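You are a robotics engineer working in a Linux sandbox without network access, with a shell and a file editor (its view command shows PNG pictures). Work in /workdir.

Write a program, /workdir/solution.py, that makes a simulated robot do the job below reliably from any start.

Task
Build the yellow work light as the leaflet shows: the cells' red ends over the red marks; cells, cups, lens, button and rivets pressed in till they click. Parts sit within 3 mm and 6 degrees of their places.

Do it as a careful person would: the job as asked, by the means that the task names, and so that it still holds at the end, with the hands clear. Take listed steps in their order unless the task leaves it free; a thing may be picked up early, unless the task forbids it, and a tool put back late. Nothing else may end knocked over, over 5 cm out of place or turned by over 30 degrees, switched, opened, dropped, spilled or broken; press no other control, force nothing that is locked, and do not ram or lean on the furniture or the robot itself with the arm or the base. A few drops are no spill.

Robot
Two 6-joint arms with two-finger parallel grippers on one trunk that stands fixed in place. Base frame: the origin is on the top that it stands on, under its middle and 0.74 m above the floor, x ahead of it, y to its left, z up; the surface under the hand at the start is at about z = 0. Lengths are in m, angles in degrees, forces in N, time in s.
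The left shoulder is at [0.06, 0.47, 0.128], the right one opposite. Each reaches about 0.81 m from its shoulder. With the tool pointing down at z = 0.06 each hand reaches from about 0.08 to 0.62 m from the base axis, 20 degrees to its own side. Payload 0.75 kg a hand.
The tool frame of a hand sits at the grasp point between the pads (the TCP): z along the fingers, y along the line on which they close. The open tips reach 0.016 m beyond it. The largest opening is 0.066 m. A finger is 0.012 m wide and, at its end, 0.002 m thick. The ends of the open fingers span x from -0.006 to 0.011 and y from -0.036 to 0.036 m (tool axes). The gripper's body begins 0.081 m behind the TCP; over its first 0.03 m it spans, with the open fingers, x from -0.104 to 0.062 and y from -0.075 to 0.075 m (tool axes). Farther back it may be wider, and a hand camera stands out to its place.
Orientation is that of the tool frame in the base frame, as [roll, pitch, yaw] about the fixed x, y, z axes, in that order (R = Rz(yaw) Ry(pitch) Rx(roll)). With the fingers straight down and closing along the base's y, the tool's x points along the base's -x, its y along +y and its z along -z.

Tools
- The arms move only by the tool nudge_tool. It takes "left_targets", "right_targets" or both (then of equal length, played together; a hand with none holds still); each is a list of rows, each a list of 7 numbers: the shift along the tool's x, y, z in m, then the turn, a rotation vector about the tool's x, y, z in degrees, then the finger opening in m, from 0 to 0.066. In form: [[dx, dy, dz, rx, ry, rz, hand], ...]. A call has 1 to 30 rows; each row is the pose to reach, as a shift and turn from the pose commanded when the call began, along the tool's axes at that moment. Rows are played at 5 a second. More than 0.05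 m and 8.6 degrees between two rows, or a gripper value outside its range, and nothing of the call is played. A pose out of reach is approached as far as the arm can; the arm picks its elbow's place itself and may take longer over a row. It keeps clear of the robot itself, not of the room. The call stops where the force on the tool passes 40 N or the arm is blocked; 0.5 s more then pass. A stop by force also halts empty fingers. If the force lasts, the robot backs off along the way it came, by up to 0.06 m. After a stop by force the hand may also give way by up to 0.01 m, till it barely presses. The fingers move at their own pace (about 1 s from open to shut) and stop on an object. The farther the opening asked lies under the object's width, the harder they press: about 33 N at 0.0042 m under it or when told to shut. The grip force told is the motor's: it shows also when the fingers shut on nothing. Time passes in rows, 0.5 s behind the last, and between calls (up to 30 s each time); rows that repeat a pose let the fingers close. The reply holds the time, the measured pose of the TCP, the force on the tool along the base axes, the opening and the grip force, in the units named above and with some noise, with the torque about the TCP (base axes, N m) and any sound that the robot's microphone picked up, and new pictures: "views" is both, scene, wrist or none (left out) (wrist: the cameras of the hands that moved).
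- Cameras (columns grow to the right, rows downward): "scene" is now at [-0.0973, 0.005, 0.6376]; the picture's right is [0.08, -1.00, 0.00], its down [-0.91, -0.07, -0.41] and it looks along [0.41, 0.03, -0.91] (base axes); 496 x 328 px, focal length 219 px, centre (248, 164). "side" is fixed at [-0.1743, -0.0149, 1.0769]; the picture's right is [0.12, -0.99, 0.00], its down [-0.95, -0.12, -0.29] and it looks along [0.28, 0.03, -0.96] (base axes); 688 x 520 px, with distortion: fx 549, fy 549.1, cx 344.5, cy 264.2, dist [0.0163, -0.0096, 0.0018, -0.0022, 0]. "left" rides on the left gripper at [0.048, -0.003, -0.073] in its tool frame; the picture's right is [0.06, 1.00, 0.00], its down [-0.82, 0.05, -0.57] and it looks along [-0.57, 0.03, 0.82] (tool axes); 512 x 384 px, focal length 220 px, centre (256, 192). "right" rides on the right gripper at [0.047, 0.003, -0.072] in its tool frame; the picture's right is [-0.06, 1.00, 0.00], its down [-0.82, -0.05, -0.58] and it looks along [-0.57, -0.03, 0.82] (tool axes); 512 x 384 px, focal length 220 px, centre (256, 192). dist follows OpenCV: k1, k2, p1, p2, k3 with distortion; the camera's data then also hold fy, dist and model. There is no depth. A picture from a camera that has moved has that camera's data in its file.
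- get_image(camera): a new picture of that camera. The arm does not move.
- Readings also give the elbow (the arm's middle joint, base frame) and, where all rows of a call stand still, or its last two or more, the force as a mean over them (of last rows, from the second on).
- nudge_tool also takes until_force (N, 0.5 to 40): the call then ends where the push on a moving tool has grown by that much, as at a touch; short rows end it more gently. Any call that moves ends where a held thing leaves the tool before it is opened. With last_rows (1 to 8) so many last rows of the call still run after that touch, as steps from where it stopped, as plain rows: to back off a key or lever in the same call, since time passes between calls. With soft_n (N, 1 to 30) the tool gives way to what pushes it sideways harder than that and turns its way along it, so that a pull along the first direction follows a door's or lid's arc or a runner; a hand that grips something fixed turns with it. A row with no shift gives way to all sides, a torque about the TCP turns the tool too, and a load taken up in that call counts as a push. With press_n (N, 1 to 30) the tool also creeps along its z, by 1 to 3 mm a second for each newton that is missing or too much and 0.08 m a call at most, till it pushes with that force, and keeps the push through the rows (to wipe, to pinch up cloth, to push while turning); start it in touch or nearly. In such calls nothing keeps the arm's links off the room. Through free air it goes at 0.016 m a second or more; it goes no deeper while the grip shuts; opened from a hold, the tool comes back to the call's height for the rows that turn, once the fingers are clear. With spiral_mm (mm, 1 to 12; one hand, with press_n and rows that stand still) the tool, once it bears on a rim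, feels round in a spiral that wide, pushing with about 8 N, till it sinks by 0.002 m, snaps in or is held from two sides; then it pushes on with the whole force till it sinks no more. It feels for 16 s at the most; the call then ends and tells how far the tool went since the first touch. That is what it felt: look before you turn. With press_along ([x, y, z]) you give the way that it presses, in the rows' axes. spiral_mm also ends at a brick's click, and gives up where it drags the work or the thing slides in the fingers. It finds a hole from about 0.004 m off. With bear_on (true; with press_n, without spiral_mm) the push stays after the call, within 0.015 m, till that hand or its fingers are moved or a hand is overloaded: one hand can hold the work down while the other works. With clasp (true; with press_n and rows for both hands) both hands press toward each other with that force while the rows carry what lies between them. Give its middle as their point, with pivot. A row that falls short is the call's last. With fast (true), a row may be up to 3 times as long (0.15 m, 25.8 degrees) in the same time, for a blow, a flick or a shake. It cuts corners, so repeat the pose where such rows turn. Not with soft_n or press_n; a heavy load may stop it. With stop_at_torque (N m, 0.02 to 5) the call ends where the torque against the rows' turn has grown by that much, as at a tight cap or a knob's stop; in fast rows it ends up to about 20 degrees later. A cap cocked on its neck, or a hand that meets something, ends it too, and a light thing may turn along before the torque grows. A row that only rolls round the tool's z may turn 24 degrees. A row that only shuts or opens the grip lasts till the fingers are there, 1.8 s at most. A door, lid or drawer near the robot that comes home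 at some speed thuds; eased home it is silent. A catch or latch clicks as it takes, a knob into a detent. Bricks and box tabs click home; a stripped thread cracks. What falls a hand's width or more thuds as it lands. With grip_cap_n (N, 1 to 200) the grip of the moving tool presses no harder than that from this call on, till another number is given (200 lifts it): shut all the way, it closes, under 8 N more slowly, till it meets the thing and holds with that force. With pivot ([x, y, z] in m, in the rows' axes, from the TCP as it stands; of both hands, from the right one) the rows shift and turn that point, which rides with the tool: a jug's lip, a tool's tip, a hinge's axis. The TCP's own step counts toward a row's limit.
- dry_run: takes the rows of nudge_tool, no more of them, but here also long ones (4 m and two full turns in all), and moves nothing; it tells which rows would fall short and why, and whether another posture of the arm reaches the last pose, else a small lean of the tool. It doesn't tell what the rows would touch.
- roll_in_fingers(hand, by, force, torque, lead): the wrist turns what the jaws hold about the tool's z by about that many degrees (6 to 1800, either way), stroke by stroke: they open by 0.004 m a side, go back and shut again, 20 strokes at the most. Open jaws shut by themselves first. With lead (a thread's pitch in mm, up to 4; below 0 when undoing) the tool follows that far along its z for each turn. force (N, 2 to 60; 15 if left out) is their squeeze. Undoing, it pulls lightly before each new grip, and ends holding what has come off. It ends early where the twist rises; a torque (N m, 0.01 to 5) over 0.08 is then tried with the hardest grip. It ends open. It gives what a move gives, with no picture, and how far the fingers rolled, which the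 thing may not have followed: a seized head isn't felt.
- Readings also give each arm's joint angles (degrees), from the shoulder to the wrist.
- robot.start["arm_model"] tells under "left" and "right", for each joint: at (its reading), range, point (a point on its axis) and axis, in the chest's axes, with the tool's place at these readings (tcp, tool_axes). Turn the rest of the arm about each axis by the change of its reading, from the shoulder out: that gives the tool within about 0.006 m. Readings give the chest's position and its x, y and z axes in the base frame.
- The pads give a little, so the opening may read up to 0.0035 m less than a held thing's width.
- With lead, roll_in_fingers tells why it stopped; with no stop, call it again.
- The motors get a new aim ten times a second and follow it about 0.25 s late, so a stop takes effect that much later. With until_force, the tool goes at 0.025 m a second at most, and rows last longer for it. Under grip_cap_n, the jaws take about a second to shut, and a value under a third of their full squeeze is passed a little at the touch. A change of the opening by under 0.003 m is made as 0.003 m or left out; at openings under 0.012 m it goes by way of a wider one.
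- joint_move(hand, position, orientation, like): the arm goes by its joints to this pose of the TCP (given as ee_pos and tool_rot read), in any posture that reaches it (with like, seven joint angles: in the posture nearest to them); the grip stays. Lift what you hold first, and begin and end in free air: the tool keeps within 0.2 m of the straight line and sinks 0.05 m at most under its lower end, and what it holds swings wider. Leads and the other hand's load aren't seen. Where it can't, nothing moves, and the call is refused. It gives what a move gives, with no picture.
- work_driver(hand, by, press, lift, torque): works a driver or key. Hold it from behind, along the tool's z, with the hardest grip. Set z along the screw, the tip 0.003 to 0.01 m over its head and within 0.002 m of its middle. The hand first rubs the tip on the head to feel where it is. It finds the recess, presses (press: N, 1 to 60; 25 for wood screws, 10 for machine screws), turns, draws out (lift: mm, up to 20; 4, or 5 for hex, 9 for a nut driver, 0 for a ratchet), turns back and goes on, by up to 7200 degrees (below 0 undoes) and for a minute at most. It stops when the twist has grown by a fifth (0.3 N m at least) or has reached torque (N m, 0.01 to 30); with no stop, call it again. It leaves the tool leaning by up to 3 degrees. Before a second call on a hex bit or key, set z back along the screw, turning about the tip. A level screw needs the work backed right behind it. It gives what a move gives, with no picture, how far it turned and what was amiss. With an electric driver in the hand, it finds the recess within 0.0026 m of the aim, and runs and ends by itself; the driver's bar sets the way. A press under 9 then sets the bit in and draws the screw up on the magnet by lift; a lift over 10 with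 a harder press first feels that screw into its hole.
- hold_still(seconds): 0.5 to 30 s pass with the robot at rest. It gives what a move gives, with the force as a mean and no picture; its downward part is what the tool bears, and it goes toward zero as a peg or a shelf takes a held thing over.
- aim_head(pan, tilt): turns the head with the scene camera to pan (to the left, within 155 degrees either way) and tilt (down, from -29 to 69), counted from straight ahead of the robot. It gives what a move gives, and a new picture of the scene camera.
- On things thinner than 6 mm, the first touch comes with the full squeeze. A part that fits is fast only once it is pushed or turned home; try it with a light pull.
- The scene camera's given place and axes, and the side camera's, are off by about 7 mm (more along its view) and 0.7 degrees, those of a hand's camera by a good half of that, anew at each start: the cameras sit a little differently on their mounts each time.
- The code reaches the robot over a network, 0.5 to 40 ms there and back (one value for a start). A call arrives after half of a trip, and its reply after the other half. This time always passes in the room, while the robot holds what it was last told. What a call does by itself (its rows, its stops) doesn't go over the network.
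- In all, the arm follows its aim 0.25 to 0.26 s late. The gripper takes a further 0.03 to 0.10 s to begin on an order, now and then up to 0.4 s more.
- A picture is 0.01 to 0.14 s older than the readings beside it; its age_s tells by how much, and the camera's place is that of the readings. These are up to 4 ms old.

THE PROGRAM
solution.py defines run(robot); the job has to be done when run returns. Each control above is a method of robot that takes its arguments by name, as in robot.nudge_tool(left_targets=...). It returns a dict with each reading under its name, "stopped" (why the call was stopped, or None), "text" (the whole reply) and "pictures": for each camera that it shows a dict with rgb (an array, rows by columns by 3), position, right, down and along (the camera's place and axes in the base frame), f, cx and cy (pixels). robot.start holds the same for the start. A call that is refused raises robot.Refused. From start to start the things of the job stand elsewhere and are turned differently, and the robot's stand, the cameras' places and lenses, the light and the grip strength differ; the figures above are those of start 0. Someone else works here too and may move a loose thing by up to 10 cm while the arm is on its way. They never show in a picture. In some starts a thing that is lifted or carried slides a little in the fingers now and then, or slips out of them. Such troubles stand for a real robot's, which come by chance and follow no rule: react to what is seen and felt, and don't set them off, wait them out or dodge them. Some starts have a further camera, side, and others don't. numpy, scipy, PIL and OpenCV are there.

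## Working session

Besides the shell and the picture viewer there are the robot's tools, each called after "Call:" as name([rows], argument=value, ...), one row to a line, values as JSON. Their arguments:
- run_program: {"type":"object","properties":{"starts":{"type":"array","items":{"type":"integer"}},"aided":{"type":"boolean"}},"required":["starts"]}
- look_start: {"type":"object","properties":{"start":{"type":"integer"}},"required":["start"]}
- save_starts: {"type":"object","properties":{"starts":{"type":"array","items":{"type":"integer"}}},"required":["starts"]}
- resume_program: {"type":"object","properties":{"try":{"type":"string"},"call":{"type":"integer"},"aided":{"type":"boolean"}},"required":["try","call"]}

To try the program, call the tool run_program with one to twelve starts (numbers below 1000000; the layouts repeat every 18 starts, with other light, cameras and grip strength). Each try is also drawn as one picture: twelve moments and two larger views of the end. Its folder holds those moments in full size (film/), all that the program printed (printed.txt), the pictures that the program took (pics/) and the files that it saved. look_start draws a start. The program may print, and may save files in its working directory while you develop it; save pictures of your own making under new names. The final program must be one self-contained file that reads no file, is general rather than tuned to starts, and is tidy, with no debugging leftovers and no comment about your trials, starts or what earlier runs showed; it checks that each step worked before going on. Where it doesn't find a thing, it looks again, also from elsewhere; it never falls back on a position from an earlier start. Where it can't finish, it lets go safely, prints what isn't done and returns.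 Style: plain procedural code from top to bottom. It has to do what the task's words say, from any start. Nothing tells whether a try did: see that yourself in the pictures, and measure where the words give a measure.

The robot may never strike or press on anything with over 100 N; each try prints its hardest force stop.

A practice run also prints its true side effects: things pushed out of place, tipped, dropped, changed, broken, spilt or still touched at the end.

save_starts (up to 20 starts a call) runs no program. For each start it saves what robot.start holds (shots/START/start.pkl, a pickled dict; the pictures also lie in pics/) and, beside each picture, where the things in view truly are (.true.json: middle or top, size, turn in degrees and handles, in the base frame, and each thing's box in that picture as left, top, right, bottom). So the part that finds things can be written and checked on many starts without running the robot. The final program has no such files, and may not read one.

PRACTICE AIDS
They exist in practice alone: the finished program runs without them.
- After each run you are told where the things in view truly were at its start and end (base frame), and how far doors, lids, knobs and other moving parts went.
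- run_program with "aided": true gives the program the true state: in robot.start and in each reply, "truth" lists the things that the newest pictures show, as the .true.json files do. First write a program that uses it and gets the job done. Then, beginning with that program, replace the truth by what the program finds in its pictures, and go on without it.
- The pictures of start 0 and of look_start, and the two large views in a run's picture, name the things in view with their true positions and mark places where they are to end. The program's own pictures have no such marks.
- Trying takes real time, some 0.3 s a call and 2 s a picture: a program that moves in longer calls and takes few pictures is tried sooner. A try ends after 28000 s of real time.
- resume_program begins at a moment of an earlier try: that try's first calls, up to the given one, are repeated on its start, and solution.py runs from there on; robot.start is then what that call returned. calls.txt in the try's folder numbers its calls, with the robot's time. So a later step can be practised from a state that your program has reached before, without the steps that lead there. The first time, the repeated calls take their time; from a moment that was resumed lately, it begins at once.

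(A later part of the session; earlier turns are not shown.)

```bash
cd /workdir; ls; cat tools/mk.sh; wc -l src/*.py
```

```text
exp
pics
runs
shots
solution.py
src
src_018
src_019
src_021
src_023
src_024
src_027
src_029
src_034
src_039
src_043
src_044
src_050
start0
tools
v
#!/bin/bash
# mk.sh [stop step] [resume checkpoint]; mk.sh final
cd /workdir
if [ "$1" = final ]; then cat src/[0-9]*.py > solution.py; else
(cat src/[0-9]*.py tools/hooks.py; echo "_STOP, _RESUME = ${1:-99}, '$2'") > solution.py; fi
python3 -c "import ast;ast.parse(open('solution.py').read())" && wc -l solution.py
    62 src/10_geom.py
    75 src/20_shapes.py
    65 src/25_parts.py
    49 src/27_job.py
   227 src/30_vision.py
    45 src/35_fingers.py
   145 src/40_arms.py
   100 src/45_room.py
   183 src/47_moves.py
   191 src/50_survey.py
   394 src/60_look.py
   158 src/70_plan.py
   392 src/80_work.py
    77 src/90_run.py
  2163 total
```

```bash
cd /workdir; tools/mk.sh final; python3 tools/unused.py; md5sum solution.py; cat src/10_geom.py src/20_shapes.py src/25_parts.py src/27_job.py
```

```text
2163 solution.py
long lines []
fb3e34e30c71ecd2bb7e28dd8cbd5a15  solution.py
from functools import cache
from itertools import chain, islice, product

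import cv2
import numpy as np
from scipy.optimize import least_squares
from scipy.spatial.transform import Rotation

# Lengths are in mm and angles in degrees, except where they meet the robot's own calls.
# A pose is a 4 x 4 matrix; a step is a shift and a rotation vector in a pose's own axes.

RAD = np.pi / 180


def shift(x=0.0, y=0.0, z=0.0):
    pose = np.eye(4)
    pose[:3, 3] = x, y, z
    return pose


def turn(x=0.0, y=0.0, z=0.0):
    pose = np.eye(4)
    pose[:3, :3] = cv2.Rodrigues(np.array([x, y, z], float) * RAD)[0]
    return pose


def inv(pose):
    back = np.eye(4)
    back[:3, :3] = pose[:3, :3].T
    back[:3, 3] = -pose[:3, :3].T @ pose[:3, 3]
    return back


def apply(pose, points):
    return np.asarray(points, float) @ pose[:3, :3].T + pose[:3, 3]


def stepped(pose, step):
    return pose @ shift(*step[:3]) @ turn(*step[3:])


def step_between(a, b):
    between = inv(a) @ b
    return np.r_[between[:3, 3], Rotation.from_matrix(between[:3, :3]).as_rotvec(degrees=True)]


def flat(x, y, yaw, z=0.0):
    return shift(x, y, z) @ turn(z=yaw)


def heading(vector):
    return np.arctan2(vector[1], vector[0]) / RAD


def unit(vectors):
    return vectors / np.maximum(np.linalg.norm(vectors, axis=-1, keepdims=True), 1e-9)


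def ramp(values, low, high):
    return np.clip((values - low) / (high - low), 0, 1)


# ---------------------------------------------------------------------------------------------
# The parts' shapes, as boxes and upright cones
# ---------------------------------------------------------------------------------------------

# Each surface's colour beside the mat's: the middle and spread of the logarithms of its
# brightness, of red over blue, and of green over both.
COLOURS = {
    "mat": ((-0.25, 0.01, 0.0), (0.33, 0.06, 0.035)),
    "yellow": ((-0.25, 1.35, 0.38), (0.45, 0.45, 0.16)),
    "bore": ((-1.45, 2.1, 0.62), (0.4, 0.55, 0.25)),
    "red": ((-0.6, 1.1, -0.38), (0.4, 0.4, 0.15)),
    "orange": ((-0.5, 1.55, 0.0), (0.4, 0.4, 0.12)),
    "green": ((-0.45, -0.1, 0.38), (0.45, 0.2, 0.15)),
    "board": ((-0.7, -0.15, 0.3), (0.4, 0.2, 0.13)),
    "white": ((0.22, 0.22, -0.01), (0.25, 0.08, 0.04)),
    "grey": ((0.0, 0.2, 0.0), (0.25, 0.07, 0.04)),
    "black": ((-0.9, 0.18, -0.01), (0.35, 0.1, 0.05)),
    "hole": ((-1.8, 0.12, 0.0), (0.45, 0.2, 0.08)),
    "blue": ((-0.3, -0.4, -0.07), (0.3, 0.2, 0.06)),
    "lens": ((0.2, 0.12, 0.0), (0.15, 0.06, 0.04)),
    "chrome": ((0.0, 0.2, 0.0), (0.7, 0.08, 0.04)),
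    "amber": ((0.08, 0.8, 0.23), (0.25, 0.3, 0.12)),
}
SURFACES = list(COLOURS)


def box(x0, x1, y0, y1, z0, z1, surface, edges=True):
    return "box", (min(x0, x1), min(y0, y1), z0, max(x0, x1), max(y0, y1), z1), surface, edges


def cone(x, y, z0, z1, r0, r1, surface, edges=True):
    return "cone", (x, y, z0, z1, r0, r1), surface, edges


def spot(x, y, z, radius, surface):
    return cone(x, y, z, z + 0.02, radius, radius, surface)


def along_line(a, b, spacing):
    a, b = np.array(a, float), np.array(b, float)
    count = max(1, int(np.linalg.norm(b - a) / spacing))
    points = a + np.outer((np.arange(count) + 0.5) / count, b - a)
    return np.c_[points, np.tile(unit(b - a), (count, 1))]


def shape(solids, spacing):
    """Gathers solids into arrays, with points and directions along their sharp edges."""
    edges = []
    for kind, size, _, _ in (solid for solid in solids if solid[3]):
        if kind == "box":
            x0, y0, z0, x1, y1, z1 = size
            ring = [(x0, y0), (x1, y0), (x1, y1), (x0, y1)]
            for a, b in zip(ring, ring[1:] + ring[:1]):
                edges.append(along_line((*a, z1), (*b, z1), spacing))
                if z1 - z0 > 0.3:
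                    edges += [along_line((*a, z0), (*b, z0), spacing), along_line((*a, z0), (*a, z1), spacing)]
        else:
            x, y, z0, z1, r0, r1 = size
            for z, r in [(z1, r1), (z0, r0)][:1 + (z1 - z0 > 0.3)]:
                a = np.linspace(0, 2 * np.pi, max(14, int(2 * np.pi * r / spacing)), endpoint=False)
                edges.append(np.c_[x + r * np.cos(a), y + r * np.sin(a), z + 0 * a, -np.sin(a), np.cos(a), 0 * a])
    boxes, cones = ([solid for solid in solids if solid[0] == kind] for kind in ("box", "cone"))
    edges = np.vstack(edges)
    return {
        "boxes": np.array([solid[1] for solid in boxes], np.float32).reshape(-1, 6),
        "cones": np.array([solid[1] for solid in cones], float).reshape(-1, 6),
        "low": np.min([size[:3] if kind == "box" else (size[0] - max(size[4:]), size[1] - max(size[4:]), size[2])
                       for kind, size, _, _ in solids], axis=0),
        "high": np.max([size[3:] if kind == "box" else (size[0] + max(size[4:]), size[1] + max(size[4:]), size[3])
                        for kind, size, _, _ in solids], axis=0),
        "flanks": [solid[1] for solid in cones if solid[3] and solid[1][3] - solid[1][2] > 2],
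        "surfaces": np.array([SURFACES.index(solid[2]) for solid in boxes + cones]),
        "edges": edges,
        "spacing": spacing,
    }


SIDES = (-1, 1)
CORNERS = [(96 * i, 19 * j) for i in SIDES for j in SIDES]
LAMPS = (-51, -17, 17, 51)
PLUS_SIGNS = np.array([(x, 18 * side, 3.2) for x in (-41.6, 31.2) for side in SIDES])


def back_solids():
    solids = [box(-105, 105, -28, 28, 0, 3.2, "yellow")]
    for side in SIDES:
        solids += [box(-105, 105, 25 * side, 28 * side, 0, 13.7, "yellow"),
                   box(102 * side, 105 * side, -28, 28, 0, 13.7, "yellow"),
                   box(64, 84, 11.5 * side, 18.5 * side, 3, 20.5, "yellow"),
                   cone(74, 15 * side, 20.5, 26.5, 2, 2, "yellow", False)]
        solids += [cone(x, 17 * side, 3, 24.5, 4, 4, "yellow") for x in (-83, 49)]
        solids += [box(x - 2, x + 2, 9.3 * side, 12 * side, 3, 14, "yellow", False) for x in (-83, -35, -10, 38)]
    for x, y, _ in PLUS_SIGNS:
        solids += [box(x - a, x + a, y - b, y + b, 3, 3.24, "white", False) for a, b in ((4, 1), (1, 4))]
    for x, y in CORNERS:
        solids += [cone(x, y, 3, 42.3, 5.1, 5.1, "yellow"), cone(x, y, 42.3, 44.3, 5.1, 4.4, "yellow"), spot(x, y, 44.3, 3.1, "bore")]
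    solids += [cone(x, 17, 24.5, 31.4, 2.5, 2.5, "yellow") for x in (-83, 49)]
    solids += [box(x, x + 21, -24.5, 24.5, 3.2, 3.22, "red") for x in (-47, 26)]
    solids += [box(x, x + 2.2, -7, 7, 3, 18, "red", False) for x in (-26, 47)]
    solids += [box(x, x + 3, -7, 7, 3, 18, "yellow", False) for x in (-95, -22)]
    return solids


def strip_solids():
    solids = [box(-72, 72, -24, 24, 8, 8.8, "white"), box(-56, 56, 19, 23, 8.8, 8.82, "blue")]
    solids += [spot(66 * side, 17, 8.8, 2.9, "black") for side in SIDES]
    for x in LAMPS:
        solids += [cone(x, 0, 8.8, 12.3, 5, 4, "white", False), spot(x, 0, 12.35, 2.5, "amber")]
    return solids


def stand_solids():
    solids = [box(-90, 90, -40, 40, 0, 6, "grey")]
    for side in SIDES:
        for x in (30, 70):
            solids += [cone(x, 21.3 * side, 6, 21, 7.3, 7.3, "grey"), spot(x, 21.3 * side, 21, 2.8, "hole")]
        solids += [box(x - 1.5, x + 1.5, 22.5 * side, 25.5 * side, 6, 11, "grey", False) for x in (-80.5, -58, -30.5, -8)]
    return solids


SOLIDS = {
    "stand": stand_solids(),
    "back": back_solids(),
    "cell": [spot(0, 0, -32.32, 7.3, "mat"), cone(0, 0, -32.3, -31.7, 8.4, 9, "green"), cone(0, 0, -31.7, 20.3, 9, 9, "green"),
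             cone(0, 0, 20.3, 31.7, 8.9, 8.9, "red"), cone(0, 0, 31.7, 32.3, 8.9, 8.3, "red")],
    "switch": [box(-14, 14, -20, 20, 0, 2, "board"), box(-8, 8, -8, 8, 2, 18, "black"), cone(0, 0, 18, 23.2, 3, 3, "white")]
    + [box(8 * side, 12.4 * side, -5, 5, 2, 4, "chrome", False) for side in SIDES],
    "strip": strip_solids(),
    "cup": [cone(0, 0, 0, 7, 7, 15, "mat", False), cone(0, 0, 7, 15.9, 15, 15, "mat", False), spot(0, 0, 16, 15, "chrome")],
    "front": [box(-105, 105, -28, 28, 0, 34, "black"), box(-86, 52, -16, 16, 34, 34.02, "hole"), spot(74, 0, 34, 8.5, "hole")]
    + [spot(x, y, 34, 2.8, "hole") for x, y in CORNERS],
    "lens": [box(-70.1, 70.1, -17.2, 17.2, 3, 10.6, "lens")],
    "raised lens": [box(-70.8, 70.8, -17.7, 17.7, 3, 11, "lens")],
    "button": [cone(0, 0, 0, 11, 7.2, 7.2, "orange"), cone(0, 0, 11, 16, 8, 8, "orange"), cone(0, 0, 16, 17, 8, 7, "orange")],
    "rivet": [cone(0, 0, 0, 1.5, 0.8, 2.5, "white"), cone(0, 0, 1.5, 14, 2.5, 2.5, "white"),
              cone(0, 0, 14, 22.1, 6, 6, "white"), cone(0, 0, 22.1, 23, 6, 5.1, "white")],
    "upright rivet": [cone(0, 0, 14, 22, 6.1, 6.1, "black", False), cone(0, 0, 22, 23, 6.1, 5.7, "white")],
}
SMALL = ("switch", "cup", "button", "rivet", "upright rivet")
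SHAPES = {form: shape(solids, 1.2 if form in SMALL else 2.5) for form, solids in SOLIDS.items()}


# How each part is gripped as it lies: its width, the height at which the pads bear, the height of
# the fingertips, the places along it, and the step between the ways round.
GRIPS = {kind: dict(zip(("width", "contact", "low", "alongs", "spin"), grip)) for kind, grip in {
    "back": (56, 10, 4, (0, -20, 20, -40, 40), 180),
    "cell": (18, 9, 3, (0, -6, 6, -12, 12), 180),
    "switch": (16, 14, 9, (0,), 90),
    "strip": (48, 8, 2, (0, -18, 18, -36, 36), 180),
    "cup": (30, 13, 7.5, (0,), 15),
    "front": (56, 27, 19, (0, -20, 20, -40, 40), 180),
    "lens": (36, 8.5, 5.8, (-38, -26, -12, 0, 20), 180),
    "button": (16, 14, 10.5, (0,), 15),
    "rivet": (12.2, 6.1, 1.8, (0,), 180),
}.items()}

# How each part goes in. The heights over its seat: where it first meets its guides, where it is
# surely between them, where it may be let go, and down to which the fingers take it. Then the
# step between equal ways round, and whether it clicks.
FITS = {kind: dict(zip(("entry", "guided", "snug", "release", "spin", "clicks"), fit)) for kind, fit in {
    "cell": (14.3, 9, 1.5, 0, 360, True),
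    "switch": (3.7, 1.8, 1.8, 0, 180, False),
    "strip": (6.5, 2, 2, 0, 360, False),
    "cup": (3.5, 2, 2, 0, 15, True),
    "front": (30.6, 2.5, 2.5, 0, 360, False),
    "lens": (3, 2, 2, 0, 180, True),
    "button": (8, 5, 5, 0, 15, True),
    "rivet": (14, 8, 8, 4, 15, True),
}.items()}

# The leaflet's steps, with each part's seat in the axes of the light's back.
STEPS = ([("cell", shift(x, 0, 13) @ turn(y=90)) for x in (-59, 14)]
         + [("switch", shift(74, 0, 21.8)), ("strip", shift(-17, 0, 18.7))]
         + [("cup", shift(x - 17, 0, 27.5)) for x in LAMPS]
         + [("front", shift(0, 0, 13.7)), ("lens", shift(-17, 0, 44.7)), ("button", shift(74, 0, 40))]
         + [("rivet", shift(x, y, 33.7)) for x, y in CORNERS])


class Trouble(Exception):
    """A step did not go as it should."""


def lying(kind):
    """A part's pose as it lies on the table, from level axes under the place where it is gripped."""
    return {"cell": shift(z=9) @ turn(y=90), "rivet": shift(18.5, 0, 6.1) @ turn(y=-90)}.get(kind, np.eye(4))


def footing(thing):
    return thing["pose"] @ inv(lying(thing["kind"]))
```

```bash
cd /workdir; cat src/80_work.py
```

```text
# ---------------------------------------------------------------------------------------------
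# Picking up, laying down and pressing in
# ---------------------------------------------------------------------------------------------

ASIDES = [(0, 0), (0, 0), (0, 0), (1, 0.7), (-1, -0.7), (-1, 0.7), (1, -0.7)]

# A held cell looks this much nearer to the camera's side than it is. At this height over its seat
# it is between the end walls of its bay, but not yet in the clips.
CELL_BIAS, ABOVE_CLIPS = 0.4, 10


def pick(job, thing, choice):
    arm, grasp, kind = choice["arm"], choice["grasp"], thing["kind"]
    hover = apply(thing["pose"], skin(kind))[:, 2].max() - apply(thing["pose"] @ grasp, TIP[:3, 3])[2] + 10
    arm["tried"] += [thing["pose"] @ grasp, choice["target"] @ grasp]
    take_turn(job, arm)
    if not seen_by(job, thing, arm["hand"]):
        locate_around(job, look_at(job, arm, thing), thing["pose"][:3, 3])
    arm["grip"] = choice["opening"]
    travel(job, arm, raised(thing["pose"] @ grasp, hover + 8))
    run_up(job, arm, raised(thing["pose"] @ grasp, hover))
    before = thing["pose"]
    found = locate(job, look(job, arm), thing, 9, 0.4)
    if not found or np.linalg.norm((thing["pose"] - before)[:2, 3]) > 20 or thing["pose"][:3, 0] @ before[:3, 0] < 0:
        raise Trouble("the %s has moved" % kind)
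    goal = thing["pose"] @ grasp
    align(job, arm, raised(goal, hover), TIP[:3, 3], 1.3)
    sink(job, arm, goal)
    if height_over(arm, goal) > 3:
        rise(job, arm, hover)
        raise Trouble("the fingers did not get round the %s" % kind)
    set_grip(job, arm, 0)
    arm.update(held=thing, width=choice["width"], hold=inv(stepped(grasp, step_between(goal, tool(arm)) * (1, 0, 1, 0, 1, 0))))
    if not thing.pop("fallen", False) and not on_light(job, kind, thing["pose"]):
        thing["home"] = thing["pose"]
    rise(job, arm, 22)
    find_hold(job, arm, look(job, arm))


def let_go(job, arm, height):
    """Stops pushing, opens a little, but not so far that the fingers' backs bear on anything, and goes up."""
    thing = arm["held"]
    ease_off(job, arm)
    thing["pose"], arm["held"] = tool(arm) @ arm["hold"], None
    set_grip(job, arm, arm["width"] + 6)
    if arm["opening"] < arm["grip"] - 0.8:
        set_grip(job, arm, arm["opening"] - 3.2)
    rise(job, arm, height)
    set_grip(job, arm, 66)


def lay_down(job, arm, target):
    thing = arm["held"]
    travel(job, arm, raised(target, 20) @ inv(arm["hold"]))
    find_hold(job, arm, look(job, arm))
    run_up(job, arm, raised(target, 10) @ inv(arm["hold"]))
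    align(job, arm, raised(target, 10) @ inv(arm["hold"]), arm["hold"][:3, 3], 3)
    sink(job, arm, raised(target, -2) @ inv(arm["hold"]))
    let_go(job, arm, apply(target, skin(thing["kind"]))[:, 2].max() + 20)
    thing["pose"] = resting(job, thing["kind"], thing["pose"])[0]
    locate(job, look(job, arm), thing, 12)


def no_grip(job, thing):
    job["daring"] = min(job["daring"] + 3, 15)
    return Trouble("the %s cannot be gripped" % thing["kind"])


def set_aside(job, thing, site, then=None):
    thing["troubles"] = thing.get("troubles", 0) + 1
    choice = plan_aside(job, thing, site, then)
    if choice is None:
        raise no_grip(job, thing)
    pick(job, thing, choice)
    lay_down(job, choice["arm"], choice["target"])
    thing.update(troubles=0, laid=True)


def put_back(job, arm):
    """Lays the held part where it came from, or on another free spot."""
    thing = arm["held"]
    around = obstacles(job, thing)
    for spots in chain([[thing["home"]]], islice(free_spots(job, thing, job["back"]["pose"]), 10)):
        costs = [pose_cost(arm, spot @ inv(arm["hold"]), arm["width"] + 7, around, 45) for spot in spots]
        if min(costs) < np.inf:
            return lay_down(job, arm, spots[np.argmin(costs)])
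    raise Trouble("there is no room for the %s" % thing["kind"])


def feel(job, arm):
    """Feels round in a small spiral for a deep hole. On anything shallow this would only drag the light along."""
    play(job, arm, [arm["aim"]] * 2, press_n=6, spiral_mm=3, press_along=(-tool(arm)[2, :3]).tolist())
    arm.update(aim=arm["joints"], adrift=True)


def press(job, arm, forces):
    """Bears straight down with the fingertips, harder and harder, till something clicks."""
    aim, give, clicks = aim_at(arm, arm["joints"]), yielding(arm, arm["joints"]), job["clicks"]
    for force in forces:
        reply = play(job, arm, [aim + give * (force - less) for less in (3, 0, 0)])
        if job["clicks"] > clicks or reply["stopped"]:
            break
    ease_off(job, arm)


def track_light(job, view):
    """Corrects the light's pose as far as a picture adds to what is known."""
    back = job["back"]
    prior = belief(back["pose"], (1, 1, 1, 0.3, 0.3, 0.3))
    fit = refine(view, shape_of(back), back["pose"], prior, neighbours(job, back), (4, 3, 2.5, 2))
    if fit["score"] > 0.4 and fit["count"] > 15:
        back["pose"] = fit["pose"]


def doubt_at(point, certainty):
    """How far sideways a point of the light may be off, where a picture gives its pose this certainty."""
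    lever = np.c_[np.eye(3), np.cross(np.eye(3), point).T * RAD][:2]
    return np.sqrt(np.linalg.eigvalsh(lever @ np.linalg.inv(certainty / 8 + belief(np.eye(4), (5, 5, 2, 1, 1, 3))[1]) @ lever.T).max())


def foresee(job, arm, pose):
    """The certainty that a picture from this pose would give of the light, past the held part."""
    back, view = job["back"], dict(arm["optics"], pose=pose @ arm["mount"])
    lines = outline(view, shape_of(back), back["pose"], [(shape_of(arm["held"]), pose @ arm["hold"])])
    seen = inv(view["pose"]) @ back["pose"]
    slopes = edge_slopes(view, seen, lines["edges"][:, :3], image_normals(view, seen, lines["edges"])[1])
    return 0.6 * slopes.T @ (slopes * lines["weight"][:, None])


def find_light(job, view):
    job["light lost"] = not any(locate(job, view, job["back"], radius, least) for least in (0.65, None) for radius in (10, 28))
    return not job["light lost"]


def sight_seat(job, arm, goal, seat):
    """Looks at the light past the held part, from near the pose at which the part goes in."""
    back, around, choices = job["back"], obstacles(job, arm["held"]), []
    beside = unit(goal[:3, 1] * (1, 1, 0))
    for forth, aside in ((forth, aside) for forth in (-15, 15, 50, 85) for aside in (0, -60, 60)):
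        pose = within_reach(arm, shift(*(forth * np.cross((0, 0, 1), beside) + aside * beside)) @ raised(goal, 30))
        if suits(arm, pose, 0) and clearance(around, apply(pose, moving_points(arm)), 8) >= 8:
            choices.append((doubt_at(seat, foresee(job, arm, pose)), np.hypot(forth, aside) / 250, pose))
    for doubt, _, pose in sorted(choices, key=lambda choice: sum(choice[:2]))[:3]:
        travel(job, arm, pose, easing=0.6)
        if find_light(job, look(job, arm)) and doubt_at(seat, back["certainty"]) < doubt + 1.2:
            return
    raise Trouble("the %s's seat is not in sight" % arm["held"]["kind"])


def slant(job, arm):
    """Toward which end of the light the held cell has pivoted up: 1 or -1, and 0 if it is level."""
    find_hold(job, arm, look(job, arm))
    slope = (inv(job["back"]["pose"]) @ arm["held"]["pose"])[2, 2]
    return np.sign(slope) * (abs(slope) > np.sin(3.5 * RAD))


def comes_free(job, arm, height):
    """Lifts the held part out of its guides. If it has caught there and brings the light along, both are set down again."""
    back, below, clicks = job["back"], tool(arm), job["clicks"]
    rise(job, arm, height)
    view = look(job, arm)
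    stays, follows = (refine(view, shape_of(back), pose, belief(pose, [3] * 6), neighbours(job, back), (9, 7) + REACHES)
                      for pose in (back["pose"], tool(arm) @ inv(below) @ back["pose"]))
    lifted = follows["score"] > stays["score"] + 0.45 and follows["pose"][2, 3] > 8
    if lifted or job["clicks"] > clicks:
        sink(job, arm, below)
        return False
    return True


def correct_depth(arm, early):
    """A part that touches down too early lies farther along the camera's line of sight than was thought."""
    sight = unit((arm["hold"] - arm["mount"])[:3, 3])
    drop = -tool(arm)[2, :3] @ sight
    if drop > 0.5 and early > 0:
        arm["hold"] = shift(*sight * min(early, 5) / drop) @ arm["hold"]


def insert(job, arm, place):
    """Brings the held part between its guides, presses it if it is to click, and lets go.

    A cell that pivots on an end wall is offered again farther from that wall. One that pivots
    with one end in its clip is left there, to be pressed home with the fingertips.
    """
    back, kind, clicks = job["back"], arm["held"]["kind"], job["clicks"]
    fit = FITS[kind]
    hover, pressed, presses = fit["entry"] - fit["release"] + 5, fit["clicks"] and not fit["release"], 0

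    def goal(height, aside=(0, 0)):
        return back["pose"] @ shift(*aside, height) @ place @ inv(arm["hold"])

    def under(height):
        return job["clicks"] > clicks or height_over(arm, goal(-fit["release"])) < height

    along, on_wall = CELL_BIAS * (place @ inv(arm["hold"]))[0, 0] * (kind == "cell"), 0
    for attempt, (x, y) in enumerate(ASIDES):
        aside = (x + along, y)
        sight_seat(job, arm, goal(hover), place[:3, 3])
        travel(job, arm, goal(hover + 5), 4)
        run_up(job, arm, goal(hover))
        view = look(job, arm)
        find_hold(job, arm, view)
        track_light(job, view)
        align(job, arm, goal(hover, aside), arm["hold"][:3, 3], 0.6)
        bottom = goal(0 if fit["release"] else -2, aside)
        if kind == "cell":
            sink(job, arm, goal(ABOVE_CLIPS, aside))
            on_wall = slant(job, arm)
            along -= 0.7 * on_wall
        if not on_wall:
            sink(job, arm, bottom)
            if kind == "cell" and job["clicks"] == clicks and slant(job, arm):
                return let_go(job, arm, 45)
        check_hold(arm)
        if not under(fit["guided"]) and attempt % 2 and kind in ("button", "rivet"):
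            feel(job, arm)
        elif kind == "rivet":
            correct_depth(arm, height_over(arm, goal(hover - 5.5)))
        if pressed and job["clicks"] == clicks and under(max(fit["guided"], 6)) and not on_wall:
            press(job, arm, (10, 17, 24, 31))
            presses += 1
        is_in = job["clicks"] > clicks or under(fit["snug"] + 0.25 * attempt) and (attempt or not pressed)
        if is_in or not comes_free(job, arm, 10 - height_over(arm, goal(hover))):
            return let_go(job, arm, 45)
        if presses == 3:
            break
    job["light lost"] = True
    raise Trouble("the %s does not go in" % kind)


def tamp(job, thing):
    """Presses a part that stands in its guides with the fingertips."""
    kind, back = thing["kind"], job["back"]
    top = apply(inv(back["pose"]), thing["pose"][:3, 3] * (1, 1, 0) + (0, 0, apply(thing["pose"], skin(kind))[:, 2].max()))
    opening, around = 12 if kind == "cup" else 0, obstacles(job, thing)
    choices = [(arm, shift(*top) @ turn(z=yaw) @ turn(y=180 - lean) @ inv(TIP), lean)
               for arm in job["arms"].values() for yaw in range(0, 360, 30) for lean in (0, 12, -12, 24)]
    costs = [pose_cost(arm, back["pose"] @ place, opening, around, 40) + abs(lean) / 4
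             + 20 * (not can_press(arm, back["pose"] @ place, opening))
             + np.linalg.norm(step_between(tool(arm), back["pose"] @ place)) / 150 for arm, place, lean in choices]
    if min(costs) == np.inf:
        raise Trouble("the %s cannot be pressed" % kind)
    arm, place, _ = choices[np.argmin(costs)]
    arm["tried"].append(back["pose"] @ place)
    take_turn(job, arm)
    arm["grip"] = opening
    travel(job, arm, raised(back["pose"] @ place, 22))
    clicks, meant = job["clicks"], inv(back["pose"]) @ thing["pose"]
    if not find_light(job, look(job, arm)):
        raise Trouble("the light is not where it was")
    thing["pose"] = back["pose"] @ meant
    run_up(job, arm, raised(back["pose"] @ place, 8))
    align(job, arm, raised(back["pose"] @ place, 8), TIP[:3, 3], 1.2)
    sink(job, arm, raised(back["pose"] @ place, -14))
    if job["clicks"] == clicks:
        press(job, arm, (12, 19, 26, 33, 50))
    rise(job, arm, 45)
    set_grip(job, arm, 66)


# ---------------------------------------------------------------------------------------------
# One step of the leaflet, and getting over troubles
# ---------------------------------------------------------------------------------------------

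def add_to_light(job, thing, seat):
    back, (x, y, z) = job["back"], seat[:3, 3]
    if thing["kind"] == "cell":
        added = [box(x - 32.3, x + 20.3, -6.5, 6.5, 5, 19, "green", False), box(x + 20.3, x + 32.3, -6.5, 6.5, 5, 19, "red", False)]
    else:
        added = [(kind, tuple(np.add(size, (x, y, z, x, y, z) if kind == "box" else (x, y, z, z, 0, 0))), surface, edges)
                 for kind, size, surface, edges in SOLIDS[form_of(thing)] if (kind, surface) != ("box", "hole")]
    back["solids"] = back.get("solids", SOLIDS["back"]) + added
    back["shape"] = shape(back["solids"], 2.5)
    forget(job, thing)
    job["left"][thing["kind"]] -= 1
    job["daring"] = 0
    for arm in job["arms"].values():
        arm["tried"] = []


def next_part(job, kind):
    """The part to take next: one that was left on the light, else the least tried and nearest."""
    misled = sum(kind == other for other, _ in job["refuted"]) % 4 > 1
    for search in (sweep, survey) if misled else (survey, sweep):
        if not things_of(job, kind):
            search(job, kind)
    if not things_of(job, kind):
        job["refuted"] = []
        raise Trouble("no %s is in sight" % kind)
    return min(things_of(job, kind), key=lambda thing: (
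        not on_light(job, kind, thing["pose"]), thing.get("troubles", 0),
        from_shoulder(nearer_arm(job, thing)["hand"], thing["pose"][:3, 3]) * (not thing.get("laid"))))


def lies_home(job, view, thing, seat):
    """Whether a picture shows a part lying level, the right way round and down on its seat."""
    found = locate(job, view, thing, 6)
    off = inv(job["back"]["pose"] @ seat) @ thing["pose"]
    square = off[2, 2] > np.cos(3.5 * RAD) and (off[0, 0] > 0 or FITS[thing["kind"]]["spin"] < 360)
    return found and square and np.linalg.norm(off[:2, 3]) < 3.5 and off[2, 3] < 2.8


def fit_part(job, kind, seat):
    """One go at a step of the leaflet; tells whether the step is done."""
    if np.linalg.norm((job["site"] - job["back"]["pose"])[:2, 3]) > 40 and not any(prepare_site(job) for _ in range(8)):
        return False
    thing = next_part(job, kind)
    if not inspect(job, nearer_arm(job, thing), thing):
        return False
    targets = seats(job, kind, seat)
    choice = plan(job, thing, thing["pose"], targets, DEAREST)
    if choice is None:
        set_aside(job, thing, job["back"]["pose"], targets)
        return False
    arm, place = choice["arm"], inv(job["back"]["pose"]) @ choice["target"]
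    pick(job, thing, choice)
    clicks = job["clicks"]
    insert(job, arm, place)
    view = look(job, arm)
    track_light(job, view)
    if FITS[kind]["clicks"] and job["clicks"] == clicks:
        tamp(job, thing)
    done = job["clicks"] > clicks if FITS[kind]["clicks"] else lies_home(job, view, thing, seat)
    if done:
        add_to_light(job, thing, seat)
    return done


def regain_light(job):
    """Finds the light again, with the head's camera if a hand's does not, and with it what lies on it."""
    back, before, arm = job["back"], job["back"]["pose"], nearer_arm(job, job["back"])
    riders = [thing for thing in job["things"] if on_light(job, thing["kind"], thing["pose"])]
    if not seek(job, arm, back):
        seen = glimpse(job, "back" if job["left"]["front"] else "front", before)
        back["pose"] = seen @ turn(z=0 if seen[:3, 0] @ before[:3, 0] > 0 else 180)
        arm = nearer_arm(job, back)
        if not seek(job, arm, back):
            back["pose"] = before
            raise Trouble("the light is not in sight")
    if "solids" not in back:
        view = look(job, arm)
        back["pose"] = right_way_round(view, back["pose"])
        locate(job, view, back, 10)
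    for thing in riders:
        thing["pose"] = back["pose"] @ inv(before) @ thing["pose"]
    job["light lost"] = False


def recover(job):
    """Frees the hands after a trouble, and finds the light again if it was lost."""
    for arm in job["arms"].values():
        thing = arm["held"]
        if thing and not holding(arm):
            pose = resting(job, thing["kind"], tool(arm) @ arm["hold"])[0]
            thing.update(pose=pose, sure=False, fallen=thing is not job["back"])
            arm["held"] = None
            rise(job, arm, 35)
        if arm["held"]:
            put_back(job, arm)
        elif arm["grip"] < 66:
            rise(job, arm, 20)
            set_grip(job, arm, 66)
    if job["light lost"]:
        regain_light(job)


def prepare_site(job):
    """One go at getting the back to where it can be built on; tells whether it is there."""
    back = job["back"]
    site, near = choose_site(job)
    if np.linalg.norm(step_between(site, back["pose"])[[0, 1, 5]]) < 12:
        job["site"] = site
        return True
    arm = nearer_arm(job, back)
    for _, thing in near:
        if not thing["sure"]:
            inspect(job, arm, thing)
            return False
    if near and near[0][0] < 14:
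        if inspect(job, arm, near[0][1]):
            set_aside(job, near[0][1], site)
        return False
    choice = plan(job, back, back["pose"], [site, site @ turn(z=180)])
    if choice is None:
        raise no_grip(job, back)
    job["light lost"] = True
    pick(job, back, choice)
    lay_down(job, choice["arm"], choice["target"])
    job["light lost"], job["site"] = False, site
    return True
```

```bash
cd /workdir; cat src/90_run.py src/70_plan.py
```

```text
# ---------------------------------------------------------------------------------------------
# The whole job
# ---------------------------------------------------------------------------------------------

def new_job(robot):
    """All that the program knows of the arms, the things on the table and its own progress."""
    arms = {hand: {"hand": hand, "offsets": np.zeros(6), "mount": nominal_mount(hand), "known": False,
                   "grip": 66.0, "adrift": True, "held": None, "tried": []} for hand in SHOULDERS}
    job = {"robot": robot, "arms": arms, "things": [], "refuted": [], "bias": np.zeros(3), "leaflet": None,
           "light lost": False, "clicks": 0, "daring": 0,
           "left": {kind: max(1, sum(kind == step[0] for step in STEPS)) for kind in FOOTPRINTS}}
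    take_readings(job, robot.start)
    for arm in arms.values():
        arm["aim"] = arm["joints"]
    return job


def persist(job, tries, step, *details):
    """Has so many goes at a step, and tells whether one of them did it."""
    for _ in range(tries):
        try:
            recover(job)
            if step(job, *details):
                return True
        except (Trouble, np.linalg.LinAlgError) as trouble:
            print("Trying again:", trouble)
    return False


def find_room(job):
    """Finds the leaflet, which also tells where the wall and the next work place are."""
    clear_hands(job)
    for pan, tilt in GLANCES:
        job["leaflet"] = find_leaflet(scene_view(job, pan, tilt))
        if job["leaflet"] is not None:
            return True
    return False


def find_back(job):
    """Finds the light's back, and learns the nearer arm from it."""
    back = job["back"] = next_part(job, "back")
    if not calibrate(job, nearer_arm(job, back)):
        forget(job, back)
    return back["sure"]


def correct_head(job):
    """Learns from the back, whose place is known now, how far off the head's camera is."""
    bias = (job["back"]["pose"] - glimpse(job, "back", job["back"]["pose"]))[:3, 3]
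    if np.linalg.norm(bias) < 50:
        shift_rough(job, bias)
    return True


def ready_arms(job):
    job["light lost"] = not all(arm["known"] or calibrate(job, arm) for arm in job["arms"].values())
    return not job["light lost"]


def build(job, steps):
    """Works through the leaflet's steps, and gives those that are left."""
    while steps and persist(job, 20, fit_part, *steps[0]):
        steps = steps[1:]
    return steps


def run(robot):
    job = new_job(robot)
    preparations = ((2, find_room), (4, find_back), (2, correct_head), (16, prepare_site), (4, ready_arms))
    ready = all(persist(job, tries, step) for tries, step in preparations)
    left = build(job, STEPS) if ready else STEPS
    job["light lost"] = False
    persist(job, 3, clear_hands)
    print("Not done: " + ", ".join(kind for kind, _ in left) if left else "The work light is built.")


# ---------------------------------------------------------------------------------------------
# Choosing grips and places
# ---------------------------------------------------------------------------------------------

# A part that cannot be taken to its seat at a lower cost is first laid down elsewhere. While no
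# grip at all is found, the job's "daring" raises this limit and lets the fingers come nearer to things.
DEAREST = 18


def grasps(kind, clumsy):
    """The tool's poses in a part's axes that grip it, each with its cost and the part's width there.

    The clumsy ones serve only for laying it aside.
    """
    grip, leans = GRIPS[kind], (0, 10, -10, 20, -20, 30, -30) + (39, -39, 45) * (kind == "rivet")
    ways = [(0, grip["width"], np.eye(4), 0)]
    if kind == "rivet" or kind == "cell" and clumsy:
        ways += [(4.8 if kind == "rivet" else DEAREST, grip["width"], np.eye(4), 12 * side) for side in SIDES]
    if kind == "rivet" and clumsy:
        ways += [(DEAREST, 23, shift(7) @ turn(z=90), 0)]
    for (cost, width, way, roll), lean, along, spin in product(ways, leans, grip["alongs"], range(0, 360, grip["spin"])):
        sine, depth = np.sin(lean * RAD), grip["contact"] - grip["low"] - abs(roll) * (width + 10) / 160
        tip = shift(along + depth * sine, 0, grip["contact"]) @ turn(x=roll) @ shift(z=5 * abs(sine) - depth)
        yield (cost + abs(lean) / 8 + abs(along - grip["alongs"][0]) / 15, width,
               inv(lying(kind)) @ way @ turn(z=spin) @ tip @ turn(y=180 - lean) @ inv(TIP))


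def pose_cost(arm, pose, opening, around, headroom, overlap=1):
    """How ill a pose suits an arm: infinite if it is out of reach, or the fingers overlap something by more than allowed."""
    if not suits(arm, pose, 4) or not suits(arm, raised(pose, headroom), 1):
        return np.inf
    q, points = joints_for(arm, pose), apply(pose, hand_points(opening))
    body = min(clearance(around, points[:len(BODY)], 7), points[:len(BODY), 2].min() - 3)
    gap = clearance(around, points[len(BODY):], body) if body > -1 else -np.inf
    repeats = sum(np.linalg.norm((pose - tried)[:3] * (50, 50, 50, 1)) < 25 for tried in arm["tried"])
    awkward = max(0, 48 - q[2]) / 8 + max(0, 30 - q[4]) / 8 + abs(q[5]) / 200
    return (7 - gap) ** 2 / 5 + 10 * (gap < -1) + awkward + 1.5 * repeats if gap > -overlap else np.inf


def can_press(arm, pose, opening):
    """Whether the aims for a hard press at a pose stay as far from the mast as the robot demands."""
    q = joints_for(arm, pose)
    aim = forward(arm["hand"], q + lead(q, DOWNWARD) + 33 * yielding(arm, q))
    return clearance(ROBOT[:1], apply(aim, hand_points(opening)), 6) >= 6


def admitted(job, arm, pose, opening):
    """Whether the robot, which keeps clear of itself, lets a hand come to a pose beside its own arm's base."""
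    inward = (SHOULDERS[arm["hand"]] - pose[:3, 3]) * (1, 1, 0)
    rows = rows_for(dict(arm, grip=opening), [joints_for(arm, shift(*3 * unit(inward)) @ pose)])
    return np.linalg.norm(inward) > 220 or "no clear posture" not in job["robot"].dry_run(**rows)["text"]


def plan(job, thing, pose, targets, limit=np.inf):
    """The best arm, grasp, opening and target for bringing a part from a pose to one of the targets, or None."""
    around, pressed, best = obstacles(job, thing), thing["kind"] in ("cell", "cup", "lens", "button"), None
    ways, overlap, limit = list(grasps(thing["kind"], limit == np.inf)), 5 + job["daring"], limit + job["daring"]
    for arm in (arm for arm in job["arms"].values() if arm["known"]):
        for cost, width, grasp in ways:
            if cost >= limit:
                continue
            extra, opening = min((pose_cost(arm, pose @ grasp, width + room, around, 70, overlap) + (11 - room) / 4,
                                  min(width + room, 66)) for room in (11, 6, 4))
            for target in targets if cost + extra < limit and admitted(job, arm, pose @ grasp, opening) else ():
                camera = apply(target @ grasp, (60, 0, 0)) - job["back"]["pose"][:3, 3]
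                total = cost + extra + min(np.linalg.norm(camera[:2]), 160) / 80 + 5 * ((target @ grasp)[2, 0] < -0.6)
                total += pose_cost(arm, target @ grasp, width + 6, around, 45) if total < limit else 0
                if total < limit and (not pressed or can_press(arm, target @ grasp, width)):
                    limit = total
                    best = {"cost": total, "arm": arm, "grasp": grasp, "width": width, "opening": opening, "target": target}
    return best


def seats(job, kind, seat):
    """The equal poses at which the fingers can leave a part in its seat."""
    above = job["back"]["pose"] @ raised(seat, FITS[kind]["release"])
    return [above @ turn(z=spin) for spin in range(0, 360, FITS[kind]["spin"])]


def spines(places, length):
    """Points along the middle of a footprint, for rows of x, y and heading."""
    along = np.linspace(-length / 2, length / 2, int(length / 25) + 2)
    x, y, yaw = places.T[..., None]
    return np.dstack([x + along * np.cos(yaw * RAD), y + along * np.sin(yaw * RAD), 4 + 0 * x * along])


def from_shoulder(hand, points):
    return np.linalg.norm(points[..., :2] - SHOULDERS[hand][:2], axis=-1)


def grid(xs, ys, yaws):
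    return np.stack(np.meshgrid(xs, ys, yaws), axis=-1).reshape(-1, 3).astype(float)


def choose_site(job):
    """Where to build the light so that the fewest parts have to be handled twice, and what lies in the way there."""
    back = job["back"]
    places = np.vstack([np.r_[back["pose"][:2, 3], heading(back["pose"][:, 0])],
                        grid(range(154, 400, 12), range(-156, 157, 12), range(0, 180, 15))])
    middle, ends = spines(places, 170), spines(places, 192)[:, (0, -1)]
    far = {hand: from_shoulder(hand, ends).max(axis=1) for hand in SHOULDERS}
    cost = 1.2 * (np.arange(len(places)) > 0) + np.maximum(np.minimum(*far.values()) - 480, 0) / 100
    cost += 100 * (np.maximum(*far.values()) > 690) + 100 * (np.minimum(*far.values()) > 560)
    cost[1:] += 100 * (from_shoulder(nearer_arm(job, back)["hand"], places[1:]) > 545)
    fixed = obstacles(job, *job["things"])
    for obstacle, room in zip(fixed, (110, 80, 80, 75, 60, 60)):
        cost += np.maximum(room - ground_gaps(obstacle, middle).min(axis=1), 0) / 5
    gaps = []
    for thing in (thing for thing in job["things"] if thing is not back):
        gap = ground_gaps((shape_of(thing), inv(thing["pose"]), 0), middle).min(axis=1) - 30
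        gap[0] = 99
        gaps.append((thing, gap))
        cost += (100 if thing["kind"] == "stand" else 1.1) * (gap < 14) + 0.3 * ramp(-gap, -30, -14)
        if thing["kind"] != "stand":
            cost += np.min([np.maximum(ramp(far[hand], 552, 580), ramp(from_shoulder(hand, thing["pose"][:3, 3]), 560, 600))
                            for hand in SHOULDERS], axis=0)
    best = cost.argmin()
    return flat(*places[best]), sorted(((gap[best], thing) for thing, gap in gaps if gap[best] < 40), key=lambda pair: pair[0])


def free_spots(job, thing, site):
    """Poses on the bare table, clear of the site, that suit a part which is to go there."""
    kind = thing["kind"]
    length, width = FOOTPRINTS[kind][:2]
    places = grid(range(110, 440, 20), range(-400, 401, 20), (0,) if kind in ROUND else range(0, 360, 30))
    middle = spines(places, length - width)
    around = obstacles(job, thing) + [(SHAPES["back"], inv(site), 10)]
    gap = np.min([ground_gaps(obstacle, middle).min(axis=1) - obstacle[2] for obstacle in around], axis=0) - width / 2
    near = min(SHOULDERS, key=lambda hand: from_shoulder(hand, site[:3, 3]))
    serving = [hand for hand in SHOULDERS if hand == near or from_shoulder(hand, spines(np.array(
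        [np.r_[site[:2, 3], heading(site[:, 0])]]), 192)).max() < 560]
    reach = np.min([from_shoulder(hand, places) for hand in serving], axis=0)
    fetch = from_shoulder(nearer_arm(job, thing)["hand"], places)
    cost = (np.maximum(50 - gap, 0) / 10 + np.maximum(abs(reach - 400) - 90, 0) / 15 + np.maximum(fetch - 520, 0) / 15
            + np.linalg.norm(places[:, :2] - footing(thing)[:2, 3], axis=1) / 150)
    while True:
        best = np.where(gap > 12, cost, np.inf).argmin()
        if gap[best] <= 12:
            return
        here = np.linalg.norm(places[:, :2] - places[best, :2], axis=1)
        yield [flat(*place) @ lying(kind) for place in places[(here < 1) & (gap > max(12, min(gap[best], 50) - 10))]]
        gap[here < 45] = 0


def plan_aside(job, thing, site, then=None):
    """A plan for laying a part on a free spot, from which it can go to one of the poses `then`, or None."""
    for spots in islice(free_spots(job, thing, site), 10):
        if then:
            onward = [(choice["cost"], spot) for spot in spots if (choice := plan(job, thing, spot, then, DEAREST - 2))]
            spots = [spot for cost, spot in onward if cost < min(cost for cost, _ in onward) + 1.5]
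        elif thing["kind"] not in ROUND:
            spots = sorted(spots, key=lambda spot: np.linalg.norm(step_between(thing["pose"], spot)[3:]))[:5]
        spots = [spot @ turn(z=spin) for spot in spots for spin in (range(0, 360, 45) if thing["kind"] in ROUND else (0,))]
        if spots and (choice := plan(job, thing, thing["pose"], spots)):
            return choice
    return None
```

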